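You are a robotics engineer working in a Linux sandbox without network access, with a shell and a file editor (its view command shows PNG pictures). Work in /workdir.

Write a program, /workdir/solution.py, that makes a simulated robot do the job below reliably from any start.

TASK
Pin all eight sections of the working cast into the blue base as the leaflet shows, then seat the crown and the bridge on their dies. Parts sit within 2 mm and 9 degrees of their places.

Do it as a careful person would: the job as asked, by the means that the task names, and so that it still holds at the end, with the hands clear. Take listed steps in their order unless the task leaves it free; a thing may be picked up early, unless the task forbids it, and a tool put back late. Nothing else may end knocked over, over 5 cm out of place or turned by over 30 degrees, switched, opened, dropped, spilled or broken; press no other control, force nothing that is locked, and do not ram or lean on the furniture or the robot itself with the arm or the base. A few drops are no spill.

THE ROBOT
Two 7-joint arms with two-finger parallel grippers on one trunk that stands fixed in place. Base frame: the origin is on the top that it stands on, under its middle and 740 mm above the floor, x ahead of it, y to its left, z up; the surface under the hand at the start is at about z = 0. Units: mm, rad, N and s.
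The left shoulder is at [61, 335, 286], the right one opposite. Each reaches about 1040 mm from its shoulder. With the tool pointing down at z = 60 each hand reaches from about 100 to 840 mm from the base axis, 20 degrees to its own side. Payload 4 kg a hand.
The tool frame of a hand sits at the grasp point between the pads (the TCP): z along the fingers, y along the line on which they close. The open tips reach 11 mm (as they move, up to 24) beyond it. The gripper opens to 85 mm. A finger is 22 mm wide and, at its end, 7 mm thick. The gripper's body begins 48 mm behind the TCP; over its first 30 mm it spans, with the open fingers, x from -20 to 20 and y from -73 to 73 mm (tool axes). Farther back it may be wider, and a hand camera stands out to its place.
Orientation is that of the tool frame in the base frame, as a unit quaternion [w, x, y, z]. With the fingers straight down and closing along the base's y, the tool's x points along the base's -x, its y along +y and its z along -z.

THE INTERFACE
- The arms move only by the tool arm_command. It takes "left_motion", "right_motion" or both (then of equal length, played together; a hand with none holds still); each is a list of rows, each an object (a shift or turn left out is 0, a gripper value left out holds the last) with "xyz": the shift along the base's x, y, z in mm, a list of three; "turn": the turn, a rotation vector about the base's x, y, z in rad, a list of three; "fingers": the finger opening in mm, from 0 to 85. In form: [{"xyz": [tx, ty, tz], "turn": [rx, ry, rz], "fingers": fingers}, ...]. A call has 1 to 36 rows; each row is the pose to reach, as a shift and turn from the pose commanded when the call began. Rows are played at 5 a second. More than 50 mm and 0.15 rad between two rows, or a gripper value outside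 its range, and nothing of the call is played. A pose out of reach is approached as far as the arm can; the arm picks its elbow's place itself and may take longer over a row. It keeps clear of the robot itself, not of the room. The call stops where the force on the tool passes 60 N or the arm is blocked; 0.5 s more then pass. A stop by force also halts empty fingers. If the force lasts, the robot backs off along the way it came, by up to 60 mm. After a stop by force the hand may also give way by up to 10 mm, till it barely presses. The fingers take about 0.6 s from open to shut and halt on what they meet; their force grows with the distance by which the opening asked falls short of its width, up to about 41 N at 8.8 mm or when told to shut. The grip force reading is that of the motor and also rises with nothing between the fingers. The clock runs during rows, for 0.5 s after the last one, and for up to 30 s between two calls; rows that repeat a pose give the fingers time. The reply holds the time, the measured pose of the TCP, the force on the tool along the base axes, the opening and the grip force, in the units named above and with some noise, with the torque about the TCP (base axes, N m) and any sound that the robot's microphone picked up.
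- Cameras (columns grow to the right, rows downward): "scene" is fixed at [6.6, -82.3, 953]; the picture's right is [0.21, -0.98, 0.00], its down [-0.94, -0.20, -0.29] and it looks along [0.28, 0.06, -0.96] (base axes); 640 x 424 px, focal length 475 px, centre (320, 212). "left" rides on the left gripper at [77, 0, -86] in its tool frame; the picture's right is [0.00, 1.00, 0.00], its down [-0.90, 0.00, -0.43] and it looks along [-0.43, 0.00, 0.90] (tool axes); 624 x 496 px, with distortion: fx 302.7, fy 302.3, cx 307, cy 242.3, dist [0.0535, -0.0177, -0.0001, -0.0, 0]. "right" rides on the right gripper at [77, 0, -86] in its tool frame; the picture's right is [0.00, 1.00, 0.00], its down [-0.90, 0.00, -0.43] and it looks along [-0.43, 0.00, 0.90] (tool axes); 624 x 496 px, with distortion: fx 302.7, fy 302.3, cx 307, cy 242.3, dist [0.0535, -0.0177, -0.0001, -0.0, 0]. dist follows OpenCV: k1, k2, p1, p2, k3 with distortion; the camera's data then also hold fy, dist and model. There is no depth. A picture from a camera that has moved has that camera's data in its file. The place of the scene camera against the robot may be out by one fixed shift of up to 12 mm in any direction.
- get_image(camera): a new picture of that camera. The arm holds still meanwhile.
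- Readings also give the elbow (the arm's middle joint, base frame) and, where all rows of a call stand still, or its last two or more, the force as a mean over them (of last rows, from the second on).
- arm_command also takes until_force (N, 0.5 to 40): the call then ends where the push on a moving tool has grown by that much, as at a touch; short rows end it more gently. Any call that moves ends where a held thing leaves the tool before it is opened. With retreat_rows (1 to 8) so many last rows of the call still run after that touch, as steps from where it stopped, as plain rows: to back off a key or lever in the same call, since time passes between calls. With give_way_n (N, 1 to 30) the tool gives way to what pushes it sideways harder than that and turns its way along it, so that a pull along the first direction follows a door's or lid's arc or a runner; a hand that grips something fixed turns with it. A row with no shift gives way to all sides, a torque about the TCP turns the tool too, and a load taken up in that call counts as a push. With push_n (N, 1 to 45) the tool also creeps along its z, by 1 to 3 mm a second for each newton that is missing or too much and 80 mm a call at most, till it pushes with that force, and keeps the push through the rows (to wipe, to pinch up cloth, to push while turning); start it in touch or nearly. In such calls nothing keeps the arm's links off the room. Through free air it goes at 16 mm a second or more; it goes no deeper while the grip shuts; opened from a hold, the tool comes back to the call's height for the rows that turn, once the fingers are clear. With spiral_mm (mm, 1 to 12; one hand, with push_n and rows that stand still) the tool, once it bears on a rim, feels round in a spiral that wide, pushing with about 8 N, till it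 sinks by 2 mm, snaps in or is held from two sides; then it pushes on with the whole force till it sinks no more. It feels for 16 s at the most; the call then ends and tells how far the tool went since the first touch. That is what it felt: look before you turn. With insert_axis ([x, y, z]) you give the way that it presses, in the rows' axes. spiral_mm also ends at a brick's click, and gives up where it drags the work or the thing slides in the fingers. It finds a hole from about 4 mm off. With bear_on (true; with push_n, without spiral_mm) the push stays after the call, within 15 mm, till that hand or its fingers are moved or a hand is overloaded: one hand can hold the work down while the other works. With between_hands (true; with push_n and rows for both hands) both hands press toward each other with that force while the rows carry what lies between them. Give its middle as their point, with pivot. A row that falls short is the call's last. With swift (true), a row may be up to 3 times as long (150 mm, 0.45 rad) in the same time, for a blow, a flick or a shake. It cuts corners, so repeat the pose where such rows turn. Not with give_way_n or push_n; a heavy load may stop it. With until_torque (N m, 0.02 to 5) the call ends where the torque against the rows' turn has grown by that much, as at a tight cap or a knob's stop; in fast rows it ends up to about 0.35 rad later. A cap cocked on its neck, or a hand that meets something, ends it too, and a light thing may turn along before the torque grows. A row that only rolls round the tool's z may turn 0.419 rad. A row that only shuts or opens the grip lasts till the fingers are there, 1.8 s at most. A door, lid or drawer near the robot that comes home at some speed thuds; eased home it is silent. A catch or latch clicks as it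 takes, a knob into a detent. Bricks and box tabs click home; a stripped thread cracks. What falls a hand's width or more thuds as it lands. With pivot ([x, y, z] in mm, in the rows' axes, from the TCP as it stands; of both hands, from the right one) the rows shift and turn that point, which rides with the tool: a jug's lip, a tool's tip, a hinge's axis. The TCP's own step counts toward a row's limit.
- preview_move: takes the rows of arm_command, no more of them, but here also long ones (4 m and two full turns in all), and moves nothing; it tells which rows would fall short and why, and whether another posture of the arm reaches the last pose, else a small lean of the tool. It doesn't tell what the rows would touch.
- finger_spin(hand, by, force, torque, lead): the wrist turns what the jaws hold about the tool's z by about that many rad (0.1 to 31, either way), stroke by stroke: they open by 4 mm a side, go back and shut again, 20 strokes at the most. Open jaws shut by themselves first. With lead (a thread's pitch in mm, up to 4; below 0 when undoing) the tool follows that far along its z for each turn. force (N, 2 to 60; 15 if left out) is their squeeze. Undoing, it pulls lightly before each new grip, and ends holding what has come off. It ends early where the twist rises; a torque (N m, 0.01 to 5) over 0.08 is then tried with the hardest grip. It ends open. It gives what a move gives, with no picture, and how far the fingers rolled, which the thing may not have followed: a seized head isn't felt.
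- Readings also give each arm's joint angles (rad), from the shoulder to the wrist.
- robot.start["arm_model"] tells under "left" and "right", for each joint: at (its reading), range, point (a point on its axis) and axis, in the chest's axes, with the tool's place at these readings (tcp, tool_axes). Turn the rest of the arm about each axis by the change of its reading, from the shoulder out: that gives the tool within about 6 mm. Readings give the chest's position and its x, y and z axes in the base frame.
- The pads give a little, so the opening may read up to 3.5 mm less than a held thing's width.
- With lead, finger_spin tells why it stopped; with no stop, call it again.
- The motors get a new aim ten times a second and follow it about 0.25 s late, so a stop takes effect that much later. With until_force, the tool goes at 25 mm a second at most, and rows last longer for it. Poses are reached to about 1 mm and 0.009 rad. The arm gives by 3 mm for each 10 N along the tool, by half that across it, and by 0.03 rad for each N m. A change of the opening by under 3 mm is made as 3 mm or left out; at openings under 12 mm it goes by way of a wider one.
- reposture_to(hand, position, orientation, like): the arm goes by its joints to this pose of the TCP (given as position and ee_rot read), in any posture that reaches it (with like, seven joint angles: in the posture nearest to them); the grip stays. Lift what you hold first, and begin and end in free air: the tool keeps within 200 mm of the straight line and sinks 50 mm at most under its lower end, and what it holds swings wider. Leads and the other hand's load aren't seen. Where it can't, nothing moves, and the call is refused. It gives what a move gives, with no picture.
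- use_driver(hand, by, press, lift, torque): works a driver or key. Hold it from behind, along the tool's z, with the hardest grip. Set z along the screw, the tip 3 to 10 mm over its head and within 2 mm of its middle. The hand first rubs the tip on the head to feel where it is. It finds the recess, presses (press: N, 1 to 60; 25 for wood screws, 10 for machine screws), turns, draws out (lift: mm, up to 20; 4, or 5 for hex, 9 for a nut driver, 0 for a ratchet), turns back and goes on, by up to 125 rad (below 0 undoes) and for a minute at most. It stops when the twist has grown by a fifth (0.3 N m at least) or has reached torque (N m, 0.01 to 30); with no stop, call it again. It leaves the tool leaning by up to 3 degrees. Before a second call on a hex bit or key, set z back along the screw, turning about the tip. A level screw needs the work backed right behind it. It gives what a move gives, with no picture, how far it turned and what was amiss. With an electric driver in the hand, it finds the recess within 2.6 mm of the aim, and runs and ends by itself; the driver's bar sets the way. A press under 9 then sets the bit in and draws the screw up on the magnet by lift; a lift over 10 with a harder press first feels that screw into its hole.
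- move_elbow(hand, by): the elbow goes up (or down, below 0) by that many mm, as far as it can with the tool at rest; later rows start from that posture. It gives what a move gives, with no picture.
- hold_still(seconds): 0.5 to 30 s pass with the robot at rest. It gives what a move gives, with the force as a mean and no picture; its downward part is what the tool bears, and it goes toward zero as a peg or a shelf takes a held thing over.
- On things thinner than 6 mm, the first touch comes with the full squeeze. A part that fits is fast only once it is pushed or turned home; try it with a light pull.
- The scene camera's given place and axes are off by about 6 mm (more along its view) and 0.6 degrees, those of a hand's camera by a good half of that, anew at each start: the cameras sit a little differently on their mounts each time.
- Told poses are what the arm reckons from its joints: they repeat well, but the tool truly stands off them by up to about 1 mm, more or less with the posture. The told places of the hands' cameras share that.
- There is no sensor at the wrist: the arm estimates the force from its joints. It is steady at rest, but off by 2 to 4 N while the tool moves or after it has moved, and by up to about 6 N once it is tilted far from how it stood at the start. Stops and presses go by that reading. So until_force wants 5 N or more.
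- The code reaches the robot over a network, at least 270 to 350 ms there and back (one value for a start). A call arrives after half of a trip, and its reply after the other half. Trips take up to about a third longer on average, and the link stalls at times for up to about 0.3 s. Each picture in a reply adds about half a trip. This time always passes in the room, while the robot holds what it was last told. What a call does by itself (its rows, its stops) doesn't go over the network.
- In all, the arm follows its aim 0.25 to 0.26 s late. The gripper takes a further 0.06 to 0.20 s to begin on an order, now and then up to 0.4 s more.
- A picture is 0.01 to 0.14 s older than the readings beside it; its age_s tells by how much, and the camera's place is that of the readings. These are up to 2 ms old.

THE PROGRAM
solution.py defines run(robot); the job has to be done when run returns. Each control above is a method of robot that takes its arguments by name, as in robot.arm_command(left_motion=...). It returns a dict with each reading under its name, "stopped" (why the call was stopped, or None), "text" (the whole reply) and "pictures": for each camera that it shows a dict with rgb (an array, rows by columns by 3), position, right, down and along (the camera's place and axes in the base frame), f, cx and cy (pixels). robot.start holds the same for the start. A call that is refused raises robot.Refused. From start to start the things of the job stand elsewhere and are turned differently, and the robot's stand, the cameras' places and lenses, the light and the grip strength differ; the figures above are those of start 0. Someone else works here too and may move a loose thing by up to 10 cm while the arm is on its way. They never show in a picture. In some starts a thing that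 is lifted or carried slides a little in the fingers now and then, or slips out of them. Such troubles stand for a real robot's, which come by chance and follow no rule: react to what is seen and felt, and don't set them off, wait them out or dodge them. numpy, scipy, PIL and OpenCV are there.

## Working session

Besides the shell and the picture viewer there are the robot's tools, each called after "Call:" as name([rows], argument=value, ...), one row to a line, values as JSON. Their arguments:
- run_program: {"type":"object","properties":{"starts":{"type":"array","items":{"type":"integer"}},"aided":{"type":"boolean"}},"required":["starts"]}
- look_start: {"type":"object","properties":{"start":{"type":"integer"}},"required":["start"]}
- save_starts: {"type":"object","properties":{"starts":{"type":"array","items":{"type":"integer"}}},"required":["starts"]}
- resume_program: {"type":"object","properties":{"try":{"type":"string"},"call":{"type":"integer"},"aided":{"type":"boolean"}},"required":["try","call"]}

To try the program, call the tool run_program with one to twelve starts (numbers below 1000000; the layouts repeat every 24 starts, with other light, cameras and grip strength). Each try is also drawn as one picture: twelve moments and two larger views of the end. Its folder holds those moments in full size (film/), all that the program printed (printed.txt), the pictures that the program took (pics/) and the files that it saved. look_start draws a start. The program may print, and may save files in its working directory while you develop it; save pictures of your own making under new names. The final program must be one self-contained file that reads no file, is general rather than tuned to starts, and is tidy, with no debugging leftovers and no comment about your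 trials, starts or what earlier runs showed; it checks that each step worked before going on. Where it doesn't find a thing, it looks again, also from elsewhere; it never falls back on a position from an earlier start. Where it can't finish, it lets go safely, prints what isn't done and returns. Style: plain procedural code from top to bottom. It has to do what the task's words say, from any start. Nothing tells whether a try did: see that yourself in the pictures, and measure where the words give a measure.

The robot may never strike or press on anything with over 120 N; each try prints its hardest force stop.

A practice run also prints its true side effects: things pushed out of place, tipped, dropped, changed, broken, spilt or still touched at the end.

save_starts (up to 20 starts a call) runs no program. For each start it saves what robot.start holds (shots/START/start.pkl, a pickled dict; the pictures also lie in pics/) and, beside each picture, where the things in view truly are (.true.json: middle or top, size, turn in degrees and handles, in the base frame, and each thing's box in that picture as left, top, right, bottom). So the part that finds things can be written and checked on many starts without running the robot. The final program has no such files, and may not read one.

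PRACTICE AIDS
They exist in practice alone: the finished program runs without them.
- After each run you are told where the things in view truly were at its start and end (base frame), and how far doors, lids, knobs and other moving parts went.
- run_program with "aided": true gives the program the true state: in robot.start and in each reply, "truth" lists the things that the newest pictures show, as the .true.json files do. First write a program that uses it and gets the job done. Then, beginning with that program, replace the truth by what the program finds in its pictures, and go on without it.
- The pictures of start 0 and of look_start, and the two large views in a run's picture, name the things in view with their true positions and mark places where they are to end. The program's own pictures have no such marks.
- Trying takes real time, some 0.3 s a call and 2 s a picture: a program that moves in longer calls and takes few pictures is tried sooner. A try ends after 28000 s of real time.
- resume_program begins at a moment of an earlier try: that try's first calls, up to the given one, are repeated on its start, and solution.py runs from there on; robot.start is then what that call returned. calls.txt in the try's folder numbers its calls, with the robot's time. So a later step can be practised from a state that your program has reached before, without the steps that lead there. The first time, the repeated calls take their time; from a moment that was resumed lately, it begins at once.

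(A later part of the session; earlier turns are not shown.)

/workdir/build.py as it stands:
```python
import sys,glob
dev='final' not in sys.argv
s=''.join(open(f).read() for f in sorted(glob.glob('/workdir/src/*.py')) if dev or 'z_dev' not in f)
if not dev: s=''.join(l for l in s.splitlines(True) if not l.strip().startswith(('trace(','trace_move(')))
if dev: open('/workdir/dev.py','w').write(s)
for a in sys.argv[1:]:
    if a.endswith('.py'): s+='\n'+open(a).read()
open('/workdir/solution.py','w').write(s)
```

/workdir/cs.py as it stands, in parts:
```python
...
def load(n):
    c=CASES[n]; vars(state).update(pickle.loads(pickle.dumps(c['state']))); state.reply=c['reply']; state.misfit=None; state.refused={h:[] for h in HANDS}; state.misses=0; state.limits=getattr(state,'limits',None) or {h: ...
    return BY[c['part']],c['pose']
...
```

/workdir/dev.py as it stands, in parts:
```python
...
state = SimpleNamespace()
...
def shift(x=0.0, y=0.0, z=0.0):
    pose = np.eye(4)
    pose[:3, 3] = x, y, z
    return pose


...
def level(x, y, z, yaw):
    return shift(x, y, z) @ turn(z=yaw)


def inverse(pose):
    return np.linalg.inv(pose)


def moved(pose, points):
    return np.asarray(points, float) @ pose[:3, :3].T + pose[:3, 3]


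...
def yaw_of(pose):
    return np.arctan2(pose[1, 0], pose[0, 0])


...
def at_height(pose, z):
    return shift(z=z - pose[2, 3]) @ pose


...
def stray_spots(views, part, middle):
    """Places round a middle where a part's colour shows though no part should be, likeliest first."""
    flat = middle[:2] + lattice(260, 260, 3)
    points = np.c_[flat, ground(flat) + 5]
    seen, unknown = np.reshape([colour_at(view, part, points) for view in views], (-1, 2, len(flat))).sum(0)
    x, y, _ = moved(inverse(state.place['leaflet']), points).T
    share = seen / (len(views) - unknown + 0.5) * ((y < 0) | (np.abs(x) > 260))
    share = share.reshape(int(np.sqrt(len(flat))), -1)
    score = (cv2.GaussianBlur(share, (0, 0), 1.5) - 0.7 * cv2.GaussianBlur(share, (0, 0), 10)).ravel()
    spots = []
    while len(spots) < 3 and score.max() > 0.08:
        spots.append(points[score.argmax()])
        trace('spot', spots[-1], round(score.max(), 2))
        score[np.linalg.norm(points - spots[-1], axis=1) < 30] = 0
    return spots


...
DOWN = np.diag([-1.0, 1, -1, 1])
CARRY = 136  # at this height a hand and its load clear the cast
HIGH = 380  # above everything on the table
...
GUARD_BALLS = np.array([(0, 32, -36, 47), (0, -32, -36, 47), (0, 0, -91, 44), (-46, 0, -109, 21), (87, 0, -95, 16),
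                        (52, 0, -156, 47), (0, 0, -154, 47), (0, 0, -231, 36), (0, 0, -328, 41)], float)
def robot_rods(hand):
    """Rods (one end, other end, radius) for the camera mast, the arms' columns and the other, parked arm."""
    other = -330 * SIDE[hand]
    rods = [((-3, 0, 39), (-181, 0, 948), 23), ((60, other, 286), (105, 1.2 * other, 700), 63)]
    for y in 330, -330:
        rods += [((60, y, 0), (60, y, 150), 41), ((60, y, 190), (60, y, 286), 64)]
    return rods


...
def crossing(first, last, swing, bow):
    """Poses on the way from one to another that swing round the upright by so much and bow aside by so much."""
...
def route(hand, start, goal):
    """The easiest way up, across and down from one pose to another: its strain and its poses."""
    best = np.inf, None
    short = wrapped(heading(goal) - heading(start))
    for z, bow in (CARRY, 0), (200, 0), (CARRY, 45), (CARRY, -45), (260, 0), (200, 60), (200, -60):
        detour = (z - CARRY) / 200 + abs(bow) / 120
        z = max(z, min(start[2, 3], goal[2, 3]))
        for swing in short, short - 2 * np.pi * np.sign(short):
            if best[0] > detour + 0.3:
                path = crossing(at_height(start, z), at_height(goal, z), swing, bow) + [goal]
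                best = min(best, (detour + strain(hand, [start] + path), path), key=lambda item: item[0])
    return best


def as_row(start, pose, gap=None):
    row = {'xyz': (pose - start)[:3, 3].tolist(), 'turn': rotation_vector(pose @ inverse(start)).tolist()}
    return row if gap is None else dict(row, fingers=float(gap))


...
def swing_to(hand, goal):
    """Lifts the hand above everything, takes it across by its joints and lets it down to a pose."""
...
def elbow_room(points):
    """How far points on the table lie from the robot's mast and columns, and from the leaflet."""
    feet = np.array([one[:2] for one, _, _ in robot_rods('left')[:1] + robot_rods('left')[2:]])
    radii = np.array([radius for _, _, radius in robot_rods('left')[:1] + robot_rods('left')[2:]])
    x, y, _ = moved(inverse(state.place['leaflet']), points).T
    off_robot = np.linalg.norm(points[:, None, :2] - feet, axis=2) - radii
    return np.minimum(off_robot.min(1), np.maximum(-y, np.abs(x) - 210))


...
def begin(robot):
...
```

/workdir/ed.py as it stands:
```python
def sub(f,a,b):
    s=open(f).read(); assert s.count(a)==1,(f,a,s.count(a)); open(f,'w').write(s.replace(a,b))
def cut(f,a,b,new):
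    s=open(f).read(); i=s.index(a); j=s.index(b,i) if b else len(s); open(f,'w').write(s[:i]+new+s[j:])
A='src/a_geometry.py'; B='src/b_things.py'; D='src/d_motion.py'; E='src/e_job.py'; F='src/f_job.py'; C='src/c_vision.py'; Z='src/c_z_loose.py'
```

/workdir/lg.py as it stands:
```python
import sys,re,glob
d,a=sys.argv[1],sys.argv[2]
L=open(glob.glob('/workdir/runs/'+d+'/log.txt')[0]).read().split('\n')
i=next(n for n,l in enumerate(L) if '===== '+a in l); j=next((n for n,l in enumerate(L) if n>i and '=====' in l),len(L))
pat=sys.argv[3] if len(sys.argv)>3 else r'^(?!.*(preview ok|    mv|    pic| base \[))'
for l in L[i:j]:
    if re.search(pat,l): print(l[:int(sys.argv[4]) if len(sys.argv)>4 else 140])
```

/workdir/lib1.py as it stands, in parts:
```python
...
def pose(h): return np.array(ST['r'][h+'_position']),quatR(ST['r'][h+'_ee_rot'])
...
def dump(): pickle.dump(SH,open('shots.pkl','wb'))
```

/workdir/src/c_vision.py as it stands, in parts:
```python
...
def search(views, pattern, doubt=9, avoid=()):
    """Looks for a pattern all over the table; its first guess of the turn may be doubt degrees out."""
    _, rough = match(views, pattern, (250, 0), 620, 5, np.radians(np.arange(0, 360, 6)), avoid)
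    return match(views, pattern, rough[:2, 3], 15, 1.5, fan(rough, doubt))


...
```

```bash
cd /workdir && python lg.py 028_start49 tooth '^(?!.*(preview ok|    mv))' 260 | head -40; python t40.py 028_start49 "toothless section" 5 | head -14
```

```text
 541.9 ===== toothless section
 541.9 plan 2.29 left [ 0.  0. -1.] [ 2.31  0.06 27.05] 14.7 5.6000000000000005
 541.9 preview left hand would fall short: row 9 (row 9: the arm would meet the robot's body; short by 15.0 mm and 0.0 rad; another posture of the arm reaches the last pose)
 554.1 preview left hand would fall short: row 2 (row 2: the arm would meet the robot's body; short by 15.0 mm and 0.0 rad; another posture of the arm reaches the last pose)
 554.1 plan 2.89 right [ 0.  0. -1.] [ 2.31  0.06 27.05] 14.7 5.6000000000000005
 575.3 preview right hand would fall short: row 2 (row 2: the arm would meet the robot's body; short by 17.0 mm and 0.0 rad; another posture of the arm reaches the last pose)
 575.3 plan 3.09 left [ 0.  0. -1.] [ 2.31  0.06 27.05] 14.7 5.6000000000000005
 595.6 preview left hand would fall short: row 2, 10, 11, 12 (row 2: the arm would meet the robot's body; short by 15.0 mm and 0.0 rad; another posture of the arm reaches the last pose)
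 595.6 plan 3.19 left [-0.28 -0.   -0.96] [ 6.77  0.06 28.1 ] 14.7 2.8000000000000003
 595.6 preview left hand would fall short: row 7, 8, 9, 10, 11, 12 (row 7: the arm would meet the robot's body; short by 1.0 mm and 2.182 rad; another posture of the arm reaches the last pose)
 609.2 plan 3.52 right [ 0.28  0.   -0.96] [-2.79  0.05 28.24] 14.7 5.6000000000000005
 628.2 preview right hand would fall short: row 2 (row 2: the arm would meet the robot's body; short by 11.0 mm and 0.0 rad; another posture of the arm reaches the last pose)
 628.2 plan 3.93 left [-0.53 -0.   -0.85] [ 5.79  0.06 28.02] 14.7 2.8000000000000003
 650.3 preview left hand would fall short: row 2 (row 2: the arm would meet the robot's body; short by 18.0 mm and 0.0 rad; another posture of the arm reaches the last pose)
 650.3 HAUL right holder [30.41 30.41] 0.0 toothless section
 650.3 plan 2.11 left [ 0.  0. -1.] [ 0.04  0.   25.97] 8.5 0.0
 684.9     pic 42
 684.9 locate right holder [-1.33 -0.17  0.  ] 0.04 0.8 0.8
 692.2     pic 43
 692.2 locate right holder [ 0.08 -0.11  0.  ] -0.04 0.83 0.83
 708.7     pic 44
 708.7 locate right holder [ 4.45 -0.74  0.  ] -10.32 0.13 0.77
 708.7 plan 1.91 left [ 0.  0. -1.] [ 2.31  0.06 27.05] 14.7 5.6000000000000005
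 717.9     pic 45
 717.9 locate right holder [ 0.06 -0.32  0.  ] -0.1 0.87 0.87
 725.0     pic 46
 725.0 locate right holder [ 0.19  0.05 -0.  ] -0.06 0.81 0.81
 740.4     pic 47
 740.4 held [-0.03 -0.02  0.  ] [-0.    0.06  0.04] 0.58 0.63
 740.4 base [-0.25  0.11] -0.01 0
 742.9     pic 48
 742.9 base [ 0.17 -0.03] 0.06 0
 751.2 LEFT toothless section [0.45 0.  ] 5.2 [ 0.08 -0.19  5.19]
 757.7     pic 49
 757.7 base [0.03 0.  ] -0.01 0
 757.7 sitting toothless section 1 [0.9  0.44 0.45 0.22 0.26]
{'base': (array([253., 201.,  62.]), -90), 'leaflet': (array([400., 182.,   0.]), -97), 'left holder': (array([276., 365.,   0.]), -54), 'right holder': (array([124.,   1.,   0.]), -96)}
1.91 z[ 0.  0. -1.] w14.7 d5.6 | l c7 j6:0.14 c19 j3:0.07  | l c7 j3:0.30 c19 j3:0.07  | r c7 j3:0.31 c19 j3:1.05  | r c7 j6:-0.07 c19 j3:1.05 
2.31 z[-0.14 -0.   -0.99] w14.7 d2.8 | l c7 j6:0.07 c18 j6:0.16  | l c7 j3:0.45 c18 j3:0.20  | r c7 j3:0.17 c18 j3:1.05  | r c7 j6:-0.06 c18 j3:1.05 
2.46 z[ 0.14  0.   -0.99] w14.7 d5.6 | l c10 j3:0.16 c18 j3:-0.05  | l c10 j3:0.16 c18 j3:-0.05  | r c10 j3:0.46 c18 j3:1.05  | r c10 j6:-0.08 c18 j3:1.05 
2.72 z[-0.28 -0.   -0.96] w14.7 d2.8 | l c6 j6:0.04 c16 j6:0.10  | l c6 j3:0.59 c16 j3:0.32  | r c6 j3:0.02 c16 j5:1.07  | r c6 j6:-0.07 c16 j5:1.07 
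2.84 z[ 0.28  0.   -0.96] w14.7 d5.6 | l c11 j3:0.02 c16 j3:-0.17  | l c11 j3:0.02 c16 j3:-0.17  | r c11 j3:0.60 c16 j3:1.06  | r c11 j6:-0.08 c16 j3:1.06 
3.19 z[-0.41 -0.   -0.91] w14.7 d2.8 | l c6 j6:0.02 c14 j6:0.06  | l c6 j3:0.72 c14 j3:0.43  | r c6 j3:-0.12 c14 j6:0.96  | r c6 j3:-0.12 c14 j5:0.99 
3.22 z[ 0.41  0.   -0.91] w14.7 d5.6 | l c13 j3:-0.11 c13 j3:-0.30  | l c13 j3:-0.11 c13 j3:-0.30  | r c13 j3:0.74 c13 j5:1.01  | r c13 j6:-0.08 c13 j6:0.97 
3.45 z[-0.53 -0.   -0.85] w14.7 d2.8 | l c6 j6:0.01 c12 j6:0.04  | l c6 j3:0.85 c12 j3:0.53  | r c6 j3:-0.25 c12 j6:0.84  | r c6 j3:-0.25 c12 j5:0.91 
3.64 z[ 0.53  0.   -0.85] w14.7 d5.6 | l c15 j3:-0.25 c9 j3:-0.44  | l c15 j3:-0.25 c9 j3:-0.44  | r c15 j5:0.85 c5 j5:0.92  | r c15 j6:-0.08 c5 j6:0.85 
3.87 z[-0.64 -0.   -0.77] w14.7 d2.8 | l c7 j6:-0.00 c9 j6:0.02  | l c7 j5:0.69 c9 j3:0.65  | r c7 j3:-0.41 c9 j6:0.74  | r c7 j3:-0.41 c9 j5:0.81 
4.04 z[ 0.64  0.   -0.77] w14.7 d5.6 | l c15 j3:-0.38 c-1 --  | l c15 j3:-0.38 c-1 --  | r c15 j5:0.67 c-7 j5:0.82  | r c15 j6:-0.08 c-7 j6:0.75 
4.37 z[ 0.74  0.   -0.67] w14.7 d2.8 | l c-4 -- c-10 --  | l c-4 -- c-10 --  | r c-4 j5:0.49 c-10 j5:0.72  | r c-4 j6:-0.08 c-10 j6:0.67 
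4.45 z[-0.74 -0.   -0.67] w14.7 d5.6 | l c-23 j6:-0.00 c-6 j6:0.01  | l c-23 j5:0.52 c-6 j5:0.69  | r c-23 -- c-6 j6:0.67  | r c-23 -- c-6 j5:0.70 
```

```bash
cd /workdir && cat > exp/mast.py <<'E'

def _run(robot):
    begin(robot); out=[]
    swing_to('right', shift(280, -660, HIGH) @ DOWN); swing_to('left', shift(280, 100, HIGH) @ DOWN)
    for b in (-60,-30,0,30,60,90):
      for r in (80,90,100,110,120):
        for rel in (90,45,0,-45,-90):
            p=level(r*np.cos(np.radians(b)),r*np.sin(np.radians(b)),0,np.radians(b+rel))@DOWN
            path=[level(240,30,200,np.radians(b+rel))@DOWN,at_height(p,170),at_height(p,10)]
            t=robot.preview_move(left_motion=[as_row(state.aim['left'],q) for q in path])['text']
            out.append((b,r,rel,p,t))
    pickle.dump(out,open('mast.pkl','wb'))
E
python build.py exp/mast.py
```

```text
(no output)
```

Call:
run_program(starts=[49], aided=true)

```text
start 49: the program ran to its end; ended at 95 s after 154 calls; force stops 0; side effects: none; picture: runs/029_start49/film.png
truly, at the start (base frame, mm): green-tipped die middle [185.0, 392.0, 23.0], turned -54.0 degrees; incisor section middle [213.0, 348.0, 26.0], turned -54.0 degrees; single molar section middle [246.0, 308.0, 24.0], turned -54.0 degrees; blue-tipped die middle [237.0, 403.0, 23.0], turned -54.0 degrees; metal crown middle [272.0, 354.0, 32.0], turned -54.0 degrees; zirconia bridge middle [105.0, 54.0, 32.0], turned -96.0 degrees; toothless section middle [99.0, 3.0, 20.0], turned -96.0 degrees; three-tooth section middle [94.0, -49.0, 26.0], turned -96.0 degrees; red-tipped die middle [150.0, 28.0, 23.0], turned -96.0 degrees; two-molar section middle [144.0, -32.0, 24.0], turned -96.0 degrees; leaflet middle [495.0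, 172.0, 133.0], turned -94.0 degrees; die hardener bottle middle [562.0, -140.0, 55.0], turned -96.0 degrees; die holder middle [123.0, 1.0, 17.0], turned -96.0 degrees; die holder middle [235.0, 365.0, 17.0], turned -54.0 degrees; dowel pins box middle [542.0, -270.0, 25.0], turned -87.0 degrees
truly, at the end (base frame, mm): incisor section middle [213.0, 348.0, 26.0], turned -54.0 degrees; single molar section middle [246.0, 308.0, 24.0], turned -54.0 degrees; metal crown middle [272.0, 354.0, 32.0], turned -54.0 degrees; zirconia bridge middle [105.0, 54.0, 32.0], turned -96.0 degrees; toothless section middle [99.0, 3.0, 20.0], turned -96.0 degrees; three-tooth section middle [94.0, -49.0, 26.0], turned -96.0 degrees; red-tipped die middle [150.0, 28.0, 23.0], turned -96.0 degrees; two-molar section middle [144.0, -32.0, 24.0], turned -96.0 degrees; leaflet middle [495.0, 172.0, 133.0], turned -94.0 degrees; die holder middle [123.0, 1.0, 17.0], turned -96.0 degrees
```

```bash
cd /workdir && cat > t44.py <<'E'
from off import *
O=pickle.load(open('runs/029_start49/mast.pkl','rb'))
D=[]
for b,r,rel,p,t in O:
    m=re.search(r'fall short: row ([\d, ]+) \(row (\d): ([^;]*); short by ([\d.]+) mm and ([\d.]+)',t)
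    if not m: D.append((p,10,0)); s='ok'
    elif m.group(2)=='3' and 'body' in m.group(3): D.append((p,10+float(m.group(4)),1)); s=m.group(4)
    else: s='x'+m.group(2)+m.group(3)[:7]
    print(f'{s:>10}',end='' if rel!=-90 else f'   b{b} r{r}\n')
def gap(p,z,rods):
    balls=moved(at_height(p,z),GUARD_BALLS[:,:3]); room=1e9
    for one,other,radius in rods:
        rod=np.subtract(other,one); n=one+np.clip((balls-one)@rod/(rod@rod),0,1)[:,None]*rod
        room=min(room,np.min(np.linalg.norm(balls-n,axis=1)-radius-GUARD_BALLS[:,3]))
    return room
R=robot_rods('left')
print(np.array([gap(p,z,R) for p,z,h in D if h])); print(np.sort([gap(p,z,R) for p,z,h in D if not h])[:10])
def res(x):
    rods=R+[((x[0],0,0),(x[0],0,x[1]),x[2])]
    return [g if h else min(g,0) for p,z,h in D for g in [min(gap(p,zz,rods) for zz in np.linspace(z,170,1 if h else 9))]]
f=least_squares(res,[0,40,37.],loss='soft_l1'); print(f.x,np.array(res(f.x)).round())
E
python t44.py
```

```text
     141.0      81.0     138.0      51.0 x1joint 6   b-60 r80
      75.0      13.0     116.0      10.0 x1joint 6   b-60 r90
      58.0        ok      88.0        ok x1joint 6   b-60 r100
      15.0        ok      30.0        ok x1joint 6   b-60 r110
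       6.0        ok        ok        ok x1joint 6   b-60 r120
     111.0      51.0     143.0      51.0     113.0   b-30 r80
      65.0      11.0     103.0      10.0      66.0   b-30 r90
      59.0        ok      58.0        ok      59.0   b-30 r100
      16.0        ok      11.0        ok      33.0   b-30 r110
       6.0        ok        ok        ok       7.0   b-30 r120
     104.0      51.0     128.0      51.0     105.0   b0 r80
      65.0      11.0      88.0      10.0      65.0   b0 r90
      50.0        ok      49.0        ok      51.0   b0 r100
      19.0        ok       9.0        ok      36.0   b0 r110
       6.0        ok        ok        ok       6.0   b0 r120
     114.0      51.0     143.0      51.0     114.0   b30 r80
      75.0      11.0     104.0      11.0      75.0   b30 r90
      59.0        ok      60.0        ok      59.0   b30 r100
      20.0        ok      14.0        ok      38.0   b30 r110
       8.0        ok        ok        ok       8.0   b30 r120
     145.0      51.0     138.0      85.0     145.0   b60 r80
      85.0      11.0     116.0      13.0      84.0   b60 r90
      59.0        ok      89.0        ok      59.0   b60 r100
      39.0        ok      38.0        ok      39.0   b60 r110
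 x3joint 4 x3joint 4 x3joint 4 x3joint 4 x3joint 4   b60 r120
 x2the arm x2the arm x2the arm x2the arm x2the arm   b90 r80
     146.0      11.0     135.0 x2the arm     146.0   b90 r90
      51.0        ok     114.0 x2the arm      51.0   b90 r100
      40.0        ok      91.0        ok      40.0   b90 r110
 x3joint 4 x3joint 4 x3joint 4 x3joint 4 x3joint 4   b90 r120
[-1.11 -5.21  0.18 -4.8  -1.1  -0.94  0.48  2.49  6.48  1.51 11.41 -0.73 20.4   0.62  4.51 -1.68  0.77  0.98  2.16  6.08 -1.    4.71  2.33 10.91 -0.62 10.91 13.34  0.02 16.24 21.54 21.69  1.38  3.94
 -5.64  3.94  1.57  3.7   5.97 -3.52  5.78  3.7  10.63 -1.2  10.82 14.49  0.93 17.75 21.92 21.92  1.16  0.77 -1.68  4.51  1.16  3.92  4.84 -0.81  6.08  3.92 10.91 -0.25 10.91 14.02  0.57 17.1  21.84
 21.84 -0.49 -4.8   0.18 -4.82 -0.49  0.23  2.54  0.48 -0.94  0.1   6.61  1.7   6.61 14.08  0.59 14.08 -3.59 -0.8  -4.55 -3.59 -0.56 -1.22 -0.56  8.91  1.32  8.91]
[ 3.75  3.77  7.69  7.69  8.01  8.01  9.01  9.42 11.63 11.63]
[ 1.91 60.47 29.27] [-1. -5.  0. -5. -1. -7.  0. -6.  4.  0.  2.  0.  1.  0. -1.  0. 11.  0.  0.  0.  1. -6. -2. -6.  1. -1. -7. -1. -6.  0.  4.  0. -1.  0.  4.  0.  0.  0.  0.  2. 10.  0.  0.  0. 10.  1. -6. -6. -6.
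  2. -1. -7. -4. -7. -1. -1.  0. -1.  0. -1. -0.  0.  1.  0.  3. 10.  0.  0.  0. 10.  1. -6. -2. -6.  1.  4. -6. -1. -7.  4.  4.  0. -0.  0.  4.  0.  0.  1.  0.  4. 10.  0.  0.  0. 10. -0. -5.  0.
 -5. -0.  0. -6.  0. -7.  0.  4.  0.  2.  0.  4.  5.  0.  1.  0.  5. -4. -5. -5. -4. -1.  0. -1. -1.  6.  0.  1.  0.  6.]
```

```bash
cd /workdir && cat >> t44.py <<'E'
def cyl(p,z,x):
    b=moved(at_height(p,z),GUARD_BALLS[:,:3]); d=np.c_[np.hypot(b[:,0]-x[0],b[:,1])-x[2],b[:,2]-x[1]]
    return min(gap(p,z,R),np.min(np.linalg.norm(np.maximum(d,0),axis=1)-GUARD_BALLS[:,3]-x[3]))
def res(x): return [g if h else min(g,0) for p,z,h in D for g in [min(cyl(p,zz,x) for zz in np.linspace(z,170,1 if h else 9))]]
f=least_squares(res,[0,40,45.,1],loss='soft_l1'); print(f.x,np.array(res(f.x)).round())
def res(x):
    rods=R+[((x[0],0,0),(x[0],0,x[1]),x[2]),((x[3],0,0),(x[3],0,x[4]),x[5])]
    return [g if h else min(g,0) for p,z,h in D for g in [min(gap(p,zz,rods) for zz in np.linspace(z,170,1 if h else 9))]]
f=least_squares(res,[0,20,45.,0,70,28],loss='soft_l1'); print(f.x,np.array(res(f.x)).round())
E
python t44.py | tail -9
```

```text
[ 1.91 60.47 29.27] [-1. -5.  0. -5. -1. -7.  0. -6.  4.  0.  2.  0.  1.  0. -1.  0. 11.  0.  0.  0.  1. -6. -2. -6.  1. -1. -7. -1. -6.  0.  4.  0. -1.  0.  4.  0.  0.  0.  0.  2. 10.  0.  0.  0. 10.  1. -6. -6. -6.
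  2. -1. -7. -4. -7. -1. -1.  0. -1.  0. -1. -0.  0.  1.  0.  3. 10.  0.  0.  0. 10.  1. -6. -2. -6.  1.  4. -6. -1. -7.  4.  4.  0. -0.  0.  4.  0.  0.  1.  0.  4. 10.  0.  0.  0. 10. -0. -5.  0.
 -5. -0.  0. -6.  0. -7.  0.  4.  0.  2.  0.  4.  5.  0.  1.  0.  5. -4. -5. -5. -4. -1.  0. -1. -1.  6.  0.  1.  0.  6.]
[-8.27 10.14 -2.7  20.76] [-1. -5.  0. -5. -1. -1.  0.  2.  6.  0.  2.  0. 11.  0. -1.  0. 20.  0.  0.  0.  1.  5. -2.  1.  1.  2.  6. -1.  5.  2. 11.  0. -1.  0. 11. 13.  0.  0.  0. 16. 22.  0.  0.  0. 22.  1.  4. -6.  4.
  2.  4.  6. -4.  6.  4. 11.  0. -1.  0. 11. 14.  0.  1.  0. 18. 22.  0.  0.  0. 22.  1.  1. -2.  5.  1.  4.  5. -1.  6.  4. 11.  0. -0.  0. 11. 14.  0.  1.  0. 17. 22.  0.  0.  0. 22. -0. -5.  0.
 -5. -0.  0.  3.  0. -1.  0.  7.  0.  2.  0.  7. 14.  0.  1.  0. 14. -4. -1. -5. -4. -1.  0. -1. -1.  9.  0.  1.  0.  9.]
[ 61.77 -10.25  -7.22   2.05  60.32  29.33] [-1. -5.  0. -5. -1. -7.  0. -6.  4.  0.  2.  0.  1.  0. -1.  0. 11.  0.  0.  0.  1. -6. -2. -6.  1. -1. -7. -1. -7.  0.  4.  0. -1.  0.  4. -0.  0.  0.  0.  2. 10.  0.  0.  0. 10.  1. -6. -6. -6.
  2. -1. -7. -4. -7. -1. -1.  0. -1.  0. -1. -0.  0.  1.  0.  3. 10.  0.  0.  0. 10.  1. -6. -2. -6.  1.  4. -7. -1. -7.  4.  4.  0. -0.  0.  4.  0.  0.  1.  0.  3. 10.  0.  0.  0. 10. -0. -5.  0.
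 -5. -0.  0. -6.  0. -7.  0.  4.  0.  2.  0.  4.  5.  0.  1.  0.  5. -4. -5. -5. -4. -1.  0. -1. -1.  6.  0.  1.  0.  6.]
```

```bash
cd /workdir && cat >> t44.py <<'E'
print('---')
H=[(p,z) for p,z,h in D if h and gap(p,z,R)>2.5]
for x0 in ([0,50,30.,10],[0,30,50.,5],[0,70,25.,5]):
    f=least_squares(lambda x:[cyl(p,z,x) for p,z in H],x0,loss='soft_l1',diff_step=.01); print(f.x,f.fun.round(),np.sort([cyl(p,z,f.x) for p,z,h in D if not h])[:5])
for p,z in H[:40]:
    b=moved(at_height(p,z),GUARD_BALLS[:2,:3]); k=np.hypot(b[:,0],b[:,1]).argmin(); print(np.hypot(*b[k,:2]).round(),b[k,2].round(),end=' | ')
E
python t44.py | sed -n '/---/,$p'
```

```text
---
[  -7.21 -184.22 -641.21  721.93] [  0.  -5.   1.  -5. -10. -13.   3.   3.  -3.   3.   4.   4.  -6.  -6.  -3. -10. -11.  -3.   0.   1.  -1.   5.   4.   4.  -5.  -0. -12. -10.  -0.   3.   3.  -1.   5.   4.   4. -15.   1.   1.   3.
   3.  -0.  -0.] [-12.92  -9.38  -9.38  -6.39  -6.39]
[ -0.    54.24  84.73 -43.73] [ 6.  3.  0.  5. -1. -2. 11. 11.  4. 16.  0.  0.  4.  4.  4. -1. -2.  4. 11. 11.  7. 18.  0.  0.  5.  4. -1. -1.  4. 11. 11.  8. 17.  0.  0. -1.  7.  7. 14. 14.  9.  9.] [-3.27 -3.27 -3.27 -3.27 -3.27]
[-2.13 73.68 34.42 -1.41] [ 0. -1.  9. -8. -7. -8.  2.  2. -0.  0. 10. 10. -8. -8. -0. -7. -7. -0. -3. -3.  0.  1. 10. 10. -8.  4. -8. -7.  4.  2.  2. -0.  1. 10. 10. -8.  1.  1.  0.  0. -0. -0.] [0.03 1.14 1.14 2.09 2.09]
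68.0 104.0 | 78.0 61.0 | 88.0 52.0 | 62.0 97.0 | 71.0 57.0 | 71.0 56.0 | 68.0 105.0 | 68.0 105.0 | 78.0 62.0 | 78.0 79.0 | 88.0 52.0 | 88.0 53.0 | 62.0 97.0 | 62.0 97.0 | 58.0 111.0 | 71.0 57.0 | 71.0 56.0 | 58.0 111.0 | 68.0 96.0 | 68.0 97.0 | 78.0 65.0 | 78.0 82.0 | 88.0 52.0 | 88.0 52.0 | 62.0 97.0 | 58.0 121.0 | 71.0 57.0 | 71.0 57.0 | 58.0 121.0 | 68.0 105.0 | 68.0 105.0 | 78.0 66.0 | 78.0 84.0 | 88.0 54.0 | 88.0 54.0 | 71.0 57.0 | 68.0 105.0 | 68.0 105.0 | 78.0 85.0 | 78.0 85.0 | 
```

```bash
cd /workdir && cat > /tmp/e.py <<'E'
from ed import *
sub(D,'''        rods += [((60, y, 0), (60, y, 150), 41), ((60, y, 190), (60, y, 286), 64)]
    return rods
''','''        rods += [((60, y, 0), (60, y, 150), 41), ((60, y, 190), (60, y, 286), 64)]
    return rods + [((2, 0, 0), (2, 0, 60), 30)]
''')
sub(D,"for the camera mast, the arms' columns and the other, parked arm.","for the camera mast, the other, parked arm, the columns and the mast's foot.")
sub(F,'''    feet = np.array([one[:2] for one, _, _ in robot_rods('left')[:1] + robot_rods('left')[2:]])
    radii = np.array([radius for _, _, radius in robot_rods('left')[:1] + robot_rods('left')[2:]])
    x, y, _ = moved(inverse(state.place['leaflet']), points).T
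    off_robot = np.linalg.norm(points[:, None, :2] - feet, axis=2) - radii
    return np.minimum(off_robot.min(1), np.maximum(-y, np.abs(x) - 210))
''','''    x, y, _ = moved(inverse(state.place['leaflet']), points).T
    off_robot = [np.hypot(*(points - foot).T[:2]) - radius for foot, _, radius in robot_rods('left')[2:]]
    return np.min(off_robot + [np.maximum(-y, np.abs(x) - 210)], 0)
''')
sub(D,'''                path = crossing(at_height(start, z), at_height(goal, z), swing, bow) + [goal]
''','''                path = crossing(at_height(start, z), at_height(goal, z), swing, bow) + [goal]
                if bow:
                    path[0], path[-2] = (at_height(pose, max(pose[2, 3], LOW)) for pose in (start, goal))
''')
sub(D,"CARRY = 136 ","LOW = 92  # at this height a hand and its load clear a holder\nCARRY = 136 ")
E
python /tmp/e.py && python build.py && cat t5.py && python - <<'E'
import pickle,numpy as np
from dev import *
L=pickle.load(open('layouts.pkl','rb'))
print(type(L), len(L))
for k in (range(len(L)) if isinstance(L,list) else sorted(L)):
    l=L[k]; print(k,{n[:6]:(*p[:2,3].round().astype(int).tolist(),round(np.degrees(yaw_of(p)))) for n,p in l.items()})
E
```

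```text
from dev import *
import sys
L=pickle.load(open('layouts.pkl','rb'))
def setup(i):
    d=pickle.load(open(f'shots/{i}/start.pkl','rb')); state.reply=d; state.limits={h:np.array(d['arm_model'][h]['range']) for h in HANDS}
    lv=lambda p,z=0: level(p[0],p[1],z,np.radians(p[2]))
    state.place={'base':lv(L[i]['base'],62),'left holder':lv(L[i]['hl'],.6),'right holder':lv(L[i]['hr'],.6),'leaflet':lv(L[i]['leaf'])@shift(0,-97)}
    state.refused={h:[] for h in HANDS}; state.busy=None; state.where={p.name:p.holder for p in PARTS}
def one(i,v=False):
    setup(i); s=f'{i:2d} '; t=time.time()
    for p in PARTS:
        a,b=home(p,p.holder),home(p,'base'); w=plans(grips(p,a,b),a,b); state.where[p.name]='base'
        if not w: s+='   NONE   '; continue
        q=w[0]; state.busy=q.hand; s+=f"{q.hand[0]}{round(np.degrees(np.arcsin(q.grip[0,2]))):+3d}{'x' if abs(q.grip[0,1])>.7 else ' '}{q.cost:3.1f}  "
        if v: print(p.name,moved(q.grip,(0,0,tip_reach(q.width))),round(q.width,1),round(q.drop,1),round(q.cost,2))
    return s+str(round(time.time()-t))
if __name__=='__main__':
    import multiprocessing as mp
    one(6,True)
    print('\n'.join(mp.Pool(2).map(one,range(24))))
<class 'dict'> 24Traceback (most recent call last):
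  File "<stdin>", line 6, in <module>
IndexError: too many indices for array: array is 1-dimensional, but 2 were indexed
```

```bash
cd /workdir && python - <<'E'
import pickle,numpy as np
L=pickle.load(open('layouts.pkl','rb'))
for k in sorted(L):
    l=L[k]; b=l['base']; c,s=np.cos(np.radians(b[2])),np.sin(np.radians(b[2]))
    rel=lambda p:(round(c*(p[0]-b[0])+s*(p[1]-b[1])),round(-s*(p[0]-b[0])+c*(p[1]-b[1])),round(p[2]-b[2]))
    print(k,np.round(b),{n:rel(l[n]) for n in ('hl','hr','leaf')}, np.round(l['hl']),np.round(l['hr']))
E
```

```text
0 [254. -98. -88.] {'hl': (-228, -34, -9), 'hr': (147, 20, 8), 'leaf': (-49, 237, 1)} [213. 129. -97.] [ 278. -245.  -80.]
1 [254. 194. -92.] {'hl': (-170, -23, 38), 'hr': (197, -125, -4), 'leaf': (15, 242, -2)} [235. 364. -54.] [123.   0. -96.]
2 [ 252. -198.  -88.] {'hl': (-71, -111, -27), 'hr': (197, -41, -3), 'leaf': (10, 183, 8)} [ 139. -130. -115.] [ 216. -396.  -91.]
3 [ 196. -154.  -88.] {'hl': (-226, -3, -31), 'hr': (205, -27, -7), 'leaf': (65, 196, -3)} [ 186.   72. -119.] [ 173. -359.  -95.]
4 [ 250. -176.  -45.] {'hl': (-137, -85, 4), 'hr': (214, -94, 35), 'leaf': (31, 157, -13)} [  93. -140.  -41.] [ 335. -394.  -10.]
5 [ 254. -176.  -47.] {'hl': (-149, -114, 5), 'hr': (120, -114, 7), 'leaf': (-91, 194, 9)} [  68. -147.  -42.] [ 254. -342.  -40.]
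6 [ 255. -100.  -92.] {'hl': (-213, -48, -9), 'hr': (75, -138, 3), 'leaf': (26, 207, -7)} [ 212.  114. -101.] [ 115. -172.  -89.]
7 [ 253. -174.  -45.] {'hl': (-155, -48, -32), 'hr': (226, -5, 14), 'leaf': (-5, 196, 0)} [110. -98. -77.] [ 409. -337.  -31.]
8 [ 255. -202.  -92.] {'hl': (-135, -57, 19), 'hr': (163, 11, -22), 'leaf': (30, 212, 5)} [202. -65. -73.] [ 262. -364. -114.]
9 [ 256. -206.  -88.] {'hl': (-221, -84, -26), 'hr': (200, -71, 1), 'leaf': (-7, 178, -11)} [ 167.   12. -114.] [ 191. -408.  -87.]
10 [ 260. -195.  -88.] {'hl': (-168, -8, 17), 'hr': (234, -17, 20), 'leaf': (44, 199, -9)} [248. -27. -71.] [ 249. -430.  -68.]
11 [ 245. -172.  -47.] {'hl': (-142, -35, 35), 'hr': (188, -143, 36), 'leaf': (-11, 196, 0)} [122. -93. -12.] [ 271. -407.  -11.]
12 [ 248. -174.  -47.] {'hl': (-144, 29, -22), 'hr': (120, -74, 38), 'leaf': (15, 225, 4)} [171. -49. -69.] [ 277. -312.   -9.]
13 [ 252. -200.  -92.] {'hl': (-156, -17, -25), 'hr': (214, -2, 3), 'leaf': (32, 216, -1)} [ 239.  -44. -117.] [ 244. -414.  -89.]
14 [ 205. -148.  -92.] {'hl': (-210, 10, 9), 'hr': (160, 6, -34), 'leaf': (44, 254, 3)} [220.  62. -83.] [ 207. -309. -126.]
15 [ 254. -204.  -88.] {'hl': (-111, -105, -12), 'hr': (193, 50, -8), 'leaf': (-8, 237, -5)} [ 146.  -95. -100.] [ 308. -395.  -96.]
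16 [ 246. -174.  -45.] {'hl': (-77, -96, -26), 'hr': (174, -6, 32), 'leaf': (-24, 194, -3)} [ 125. -187.  -71.] [ 366. -301.  -13.]
17 [ 255. -102.  -92.] {'hl': (-147, -126, 0), 'hr': (149, -76, -9), 'leaf': (-60, 209, -13)} [133.  49. -92.] [ 175. -249. -101.]
18 [254. 198. -92.] {'hl': (-231, 12, 16), 'hr': (143, -35, -28), 'leaf': (6, 224, 11)} [272. 429. -76.] [ 215.   56. -120.]
19 [ 246. -103.  -92.] {'hl': (-109, -76, -37), 'hr': (104, -63, 32), 'leaf': (-118, 242, -1)} [ 172.    8. -129.] [ 180. -205.  -60.]
20 [255. 198. -92.] {'hl': (-176, 17, 19), 'hr': (189, -83, -2), 'leaf': (39, 230, 7)} [277. 374. -73.] [168.  12. -94.]
21 [ 248. -198.  -92.] {'hl': (-185, -123, -5), 'hr': (166, 38, -23), 'leaf': (-4, 219, 2)} [130. -10. -97.] [ 282. -365. -115.]
22 [248. 200. -92.] {'hl': (-192, 42, -29), 'hr': (155, -96, 2), 'leaf': (49, 263, 3)} [ 295.  391. -121.] [148.  48. -90.]
23 [ 247. -170.  -47.] {'hl': (-146, -100, 10), 'hr': (236, -8, -6), 'leaf': (-36, 219, 10)} [  74. -134.  -37.] [ 404. -347.  -53.]
```

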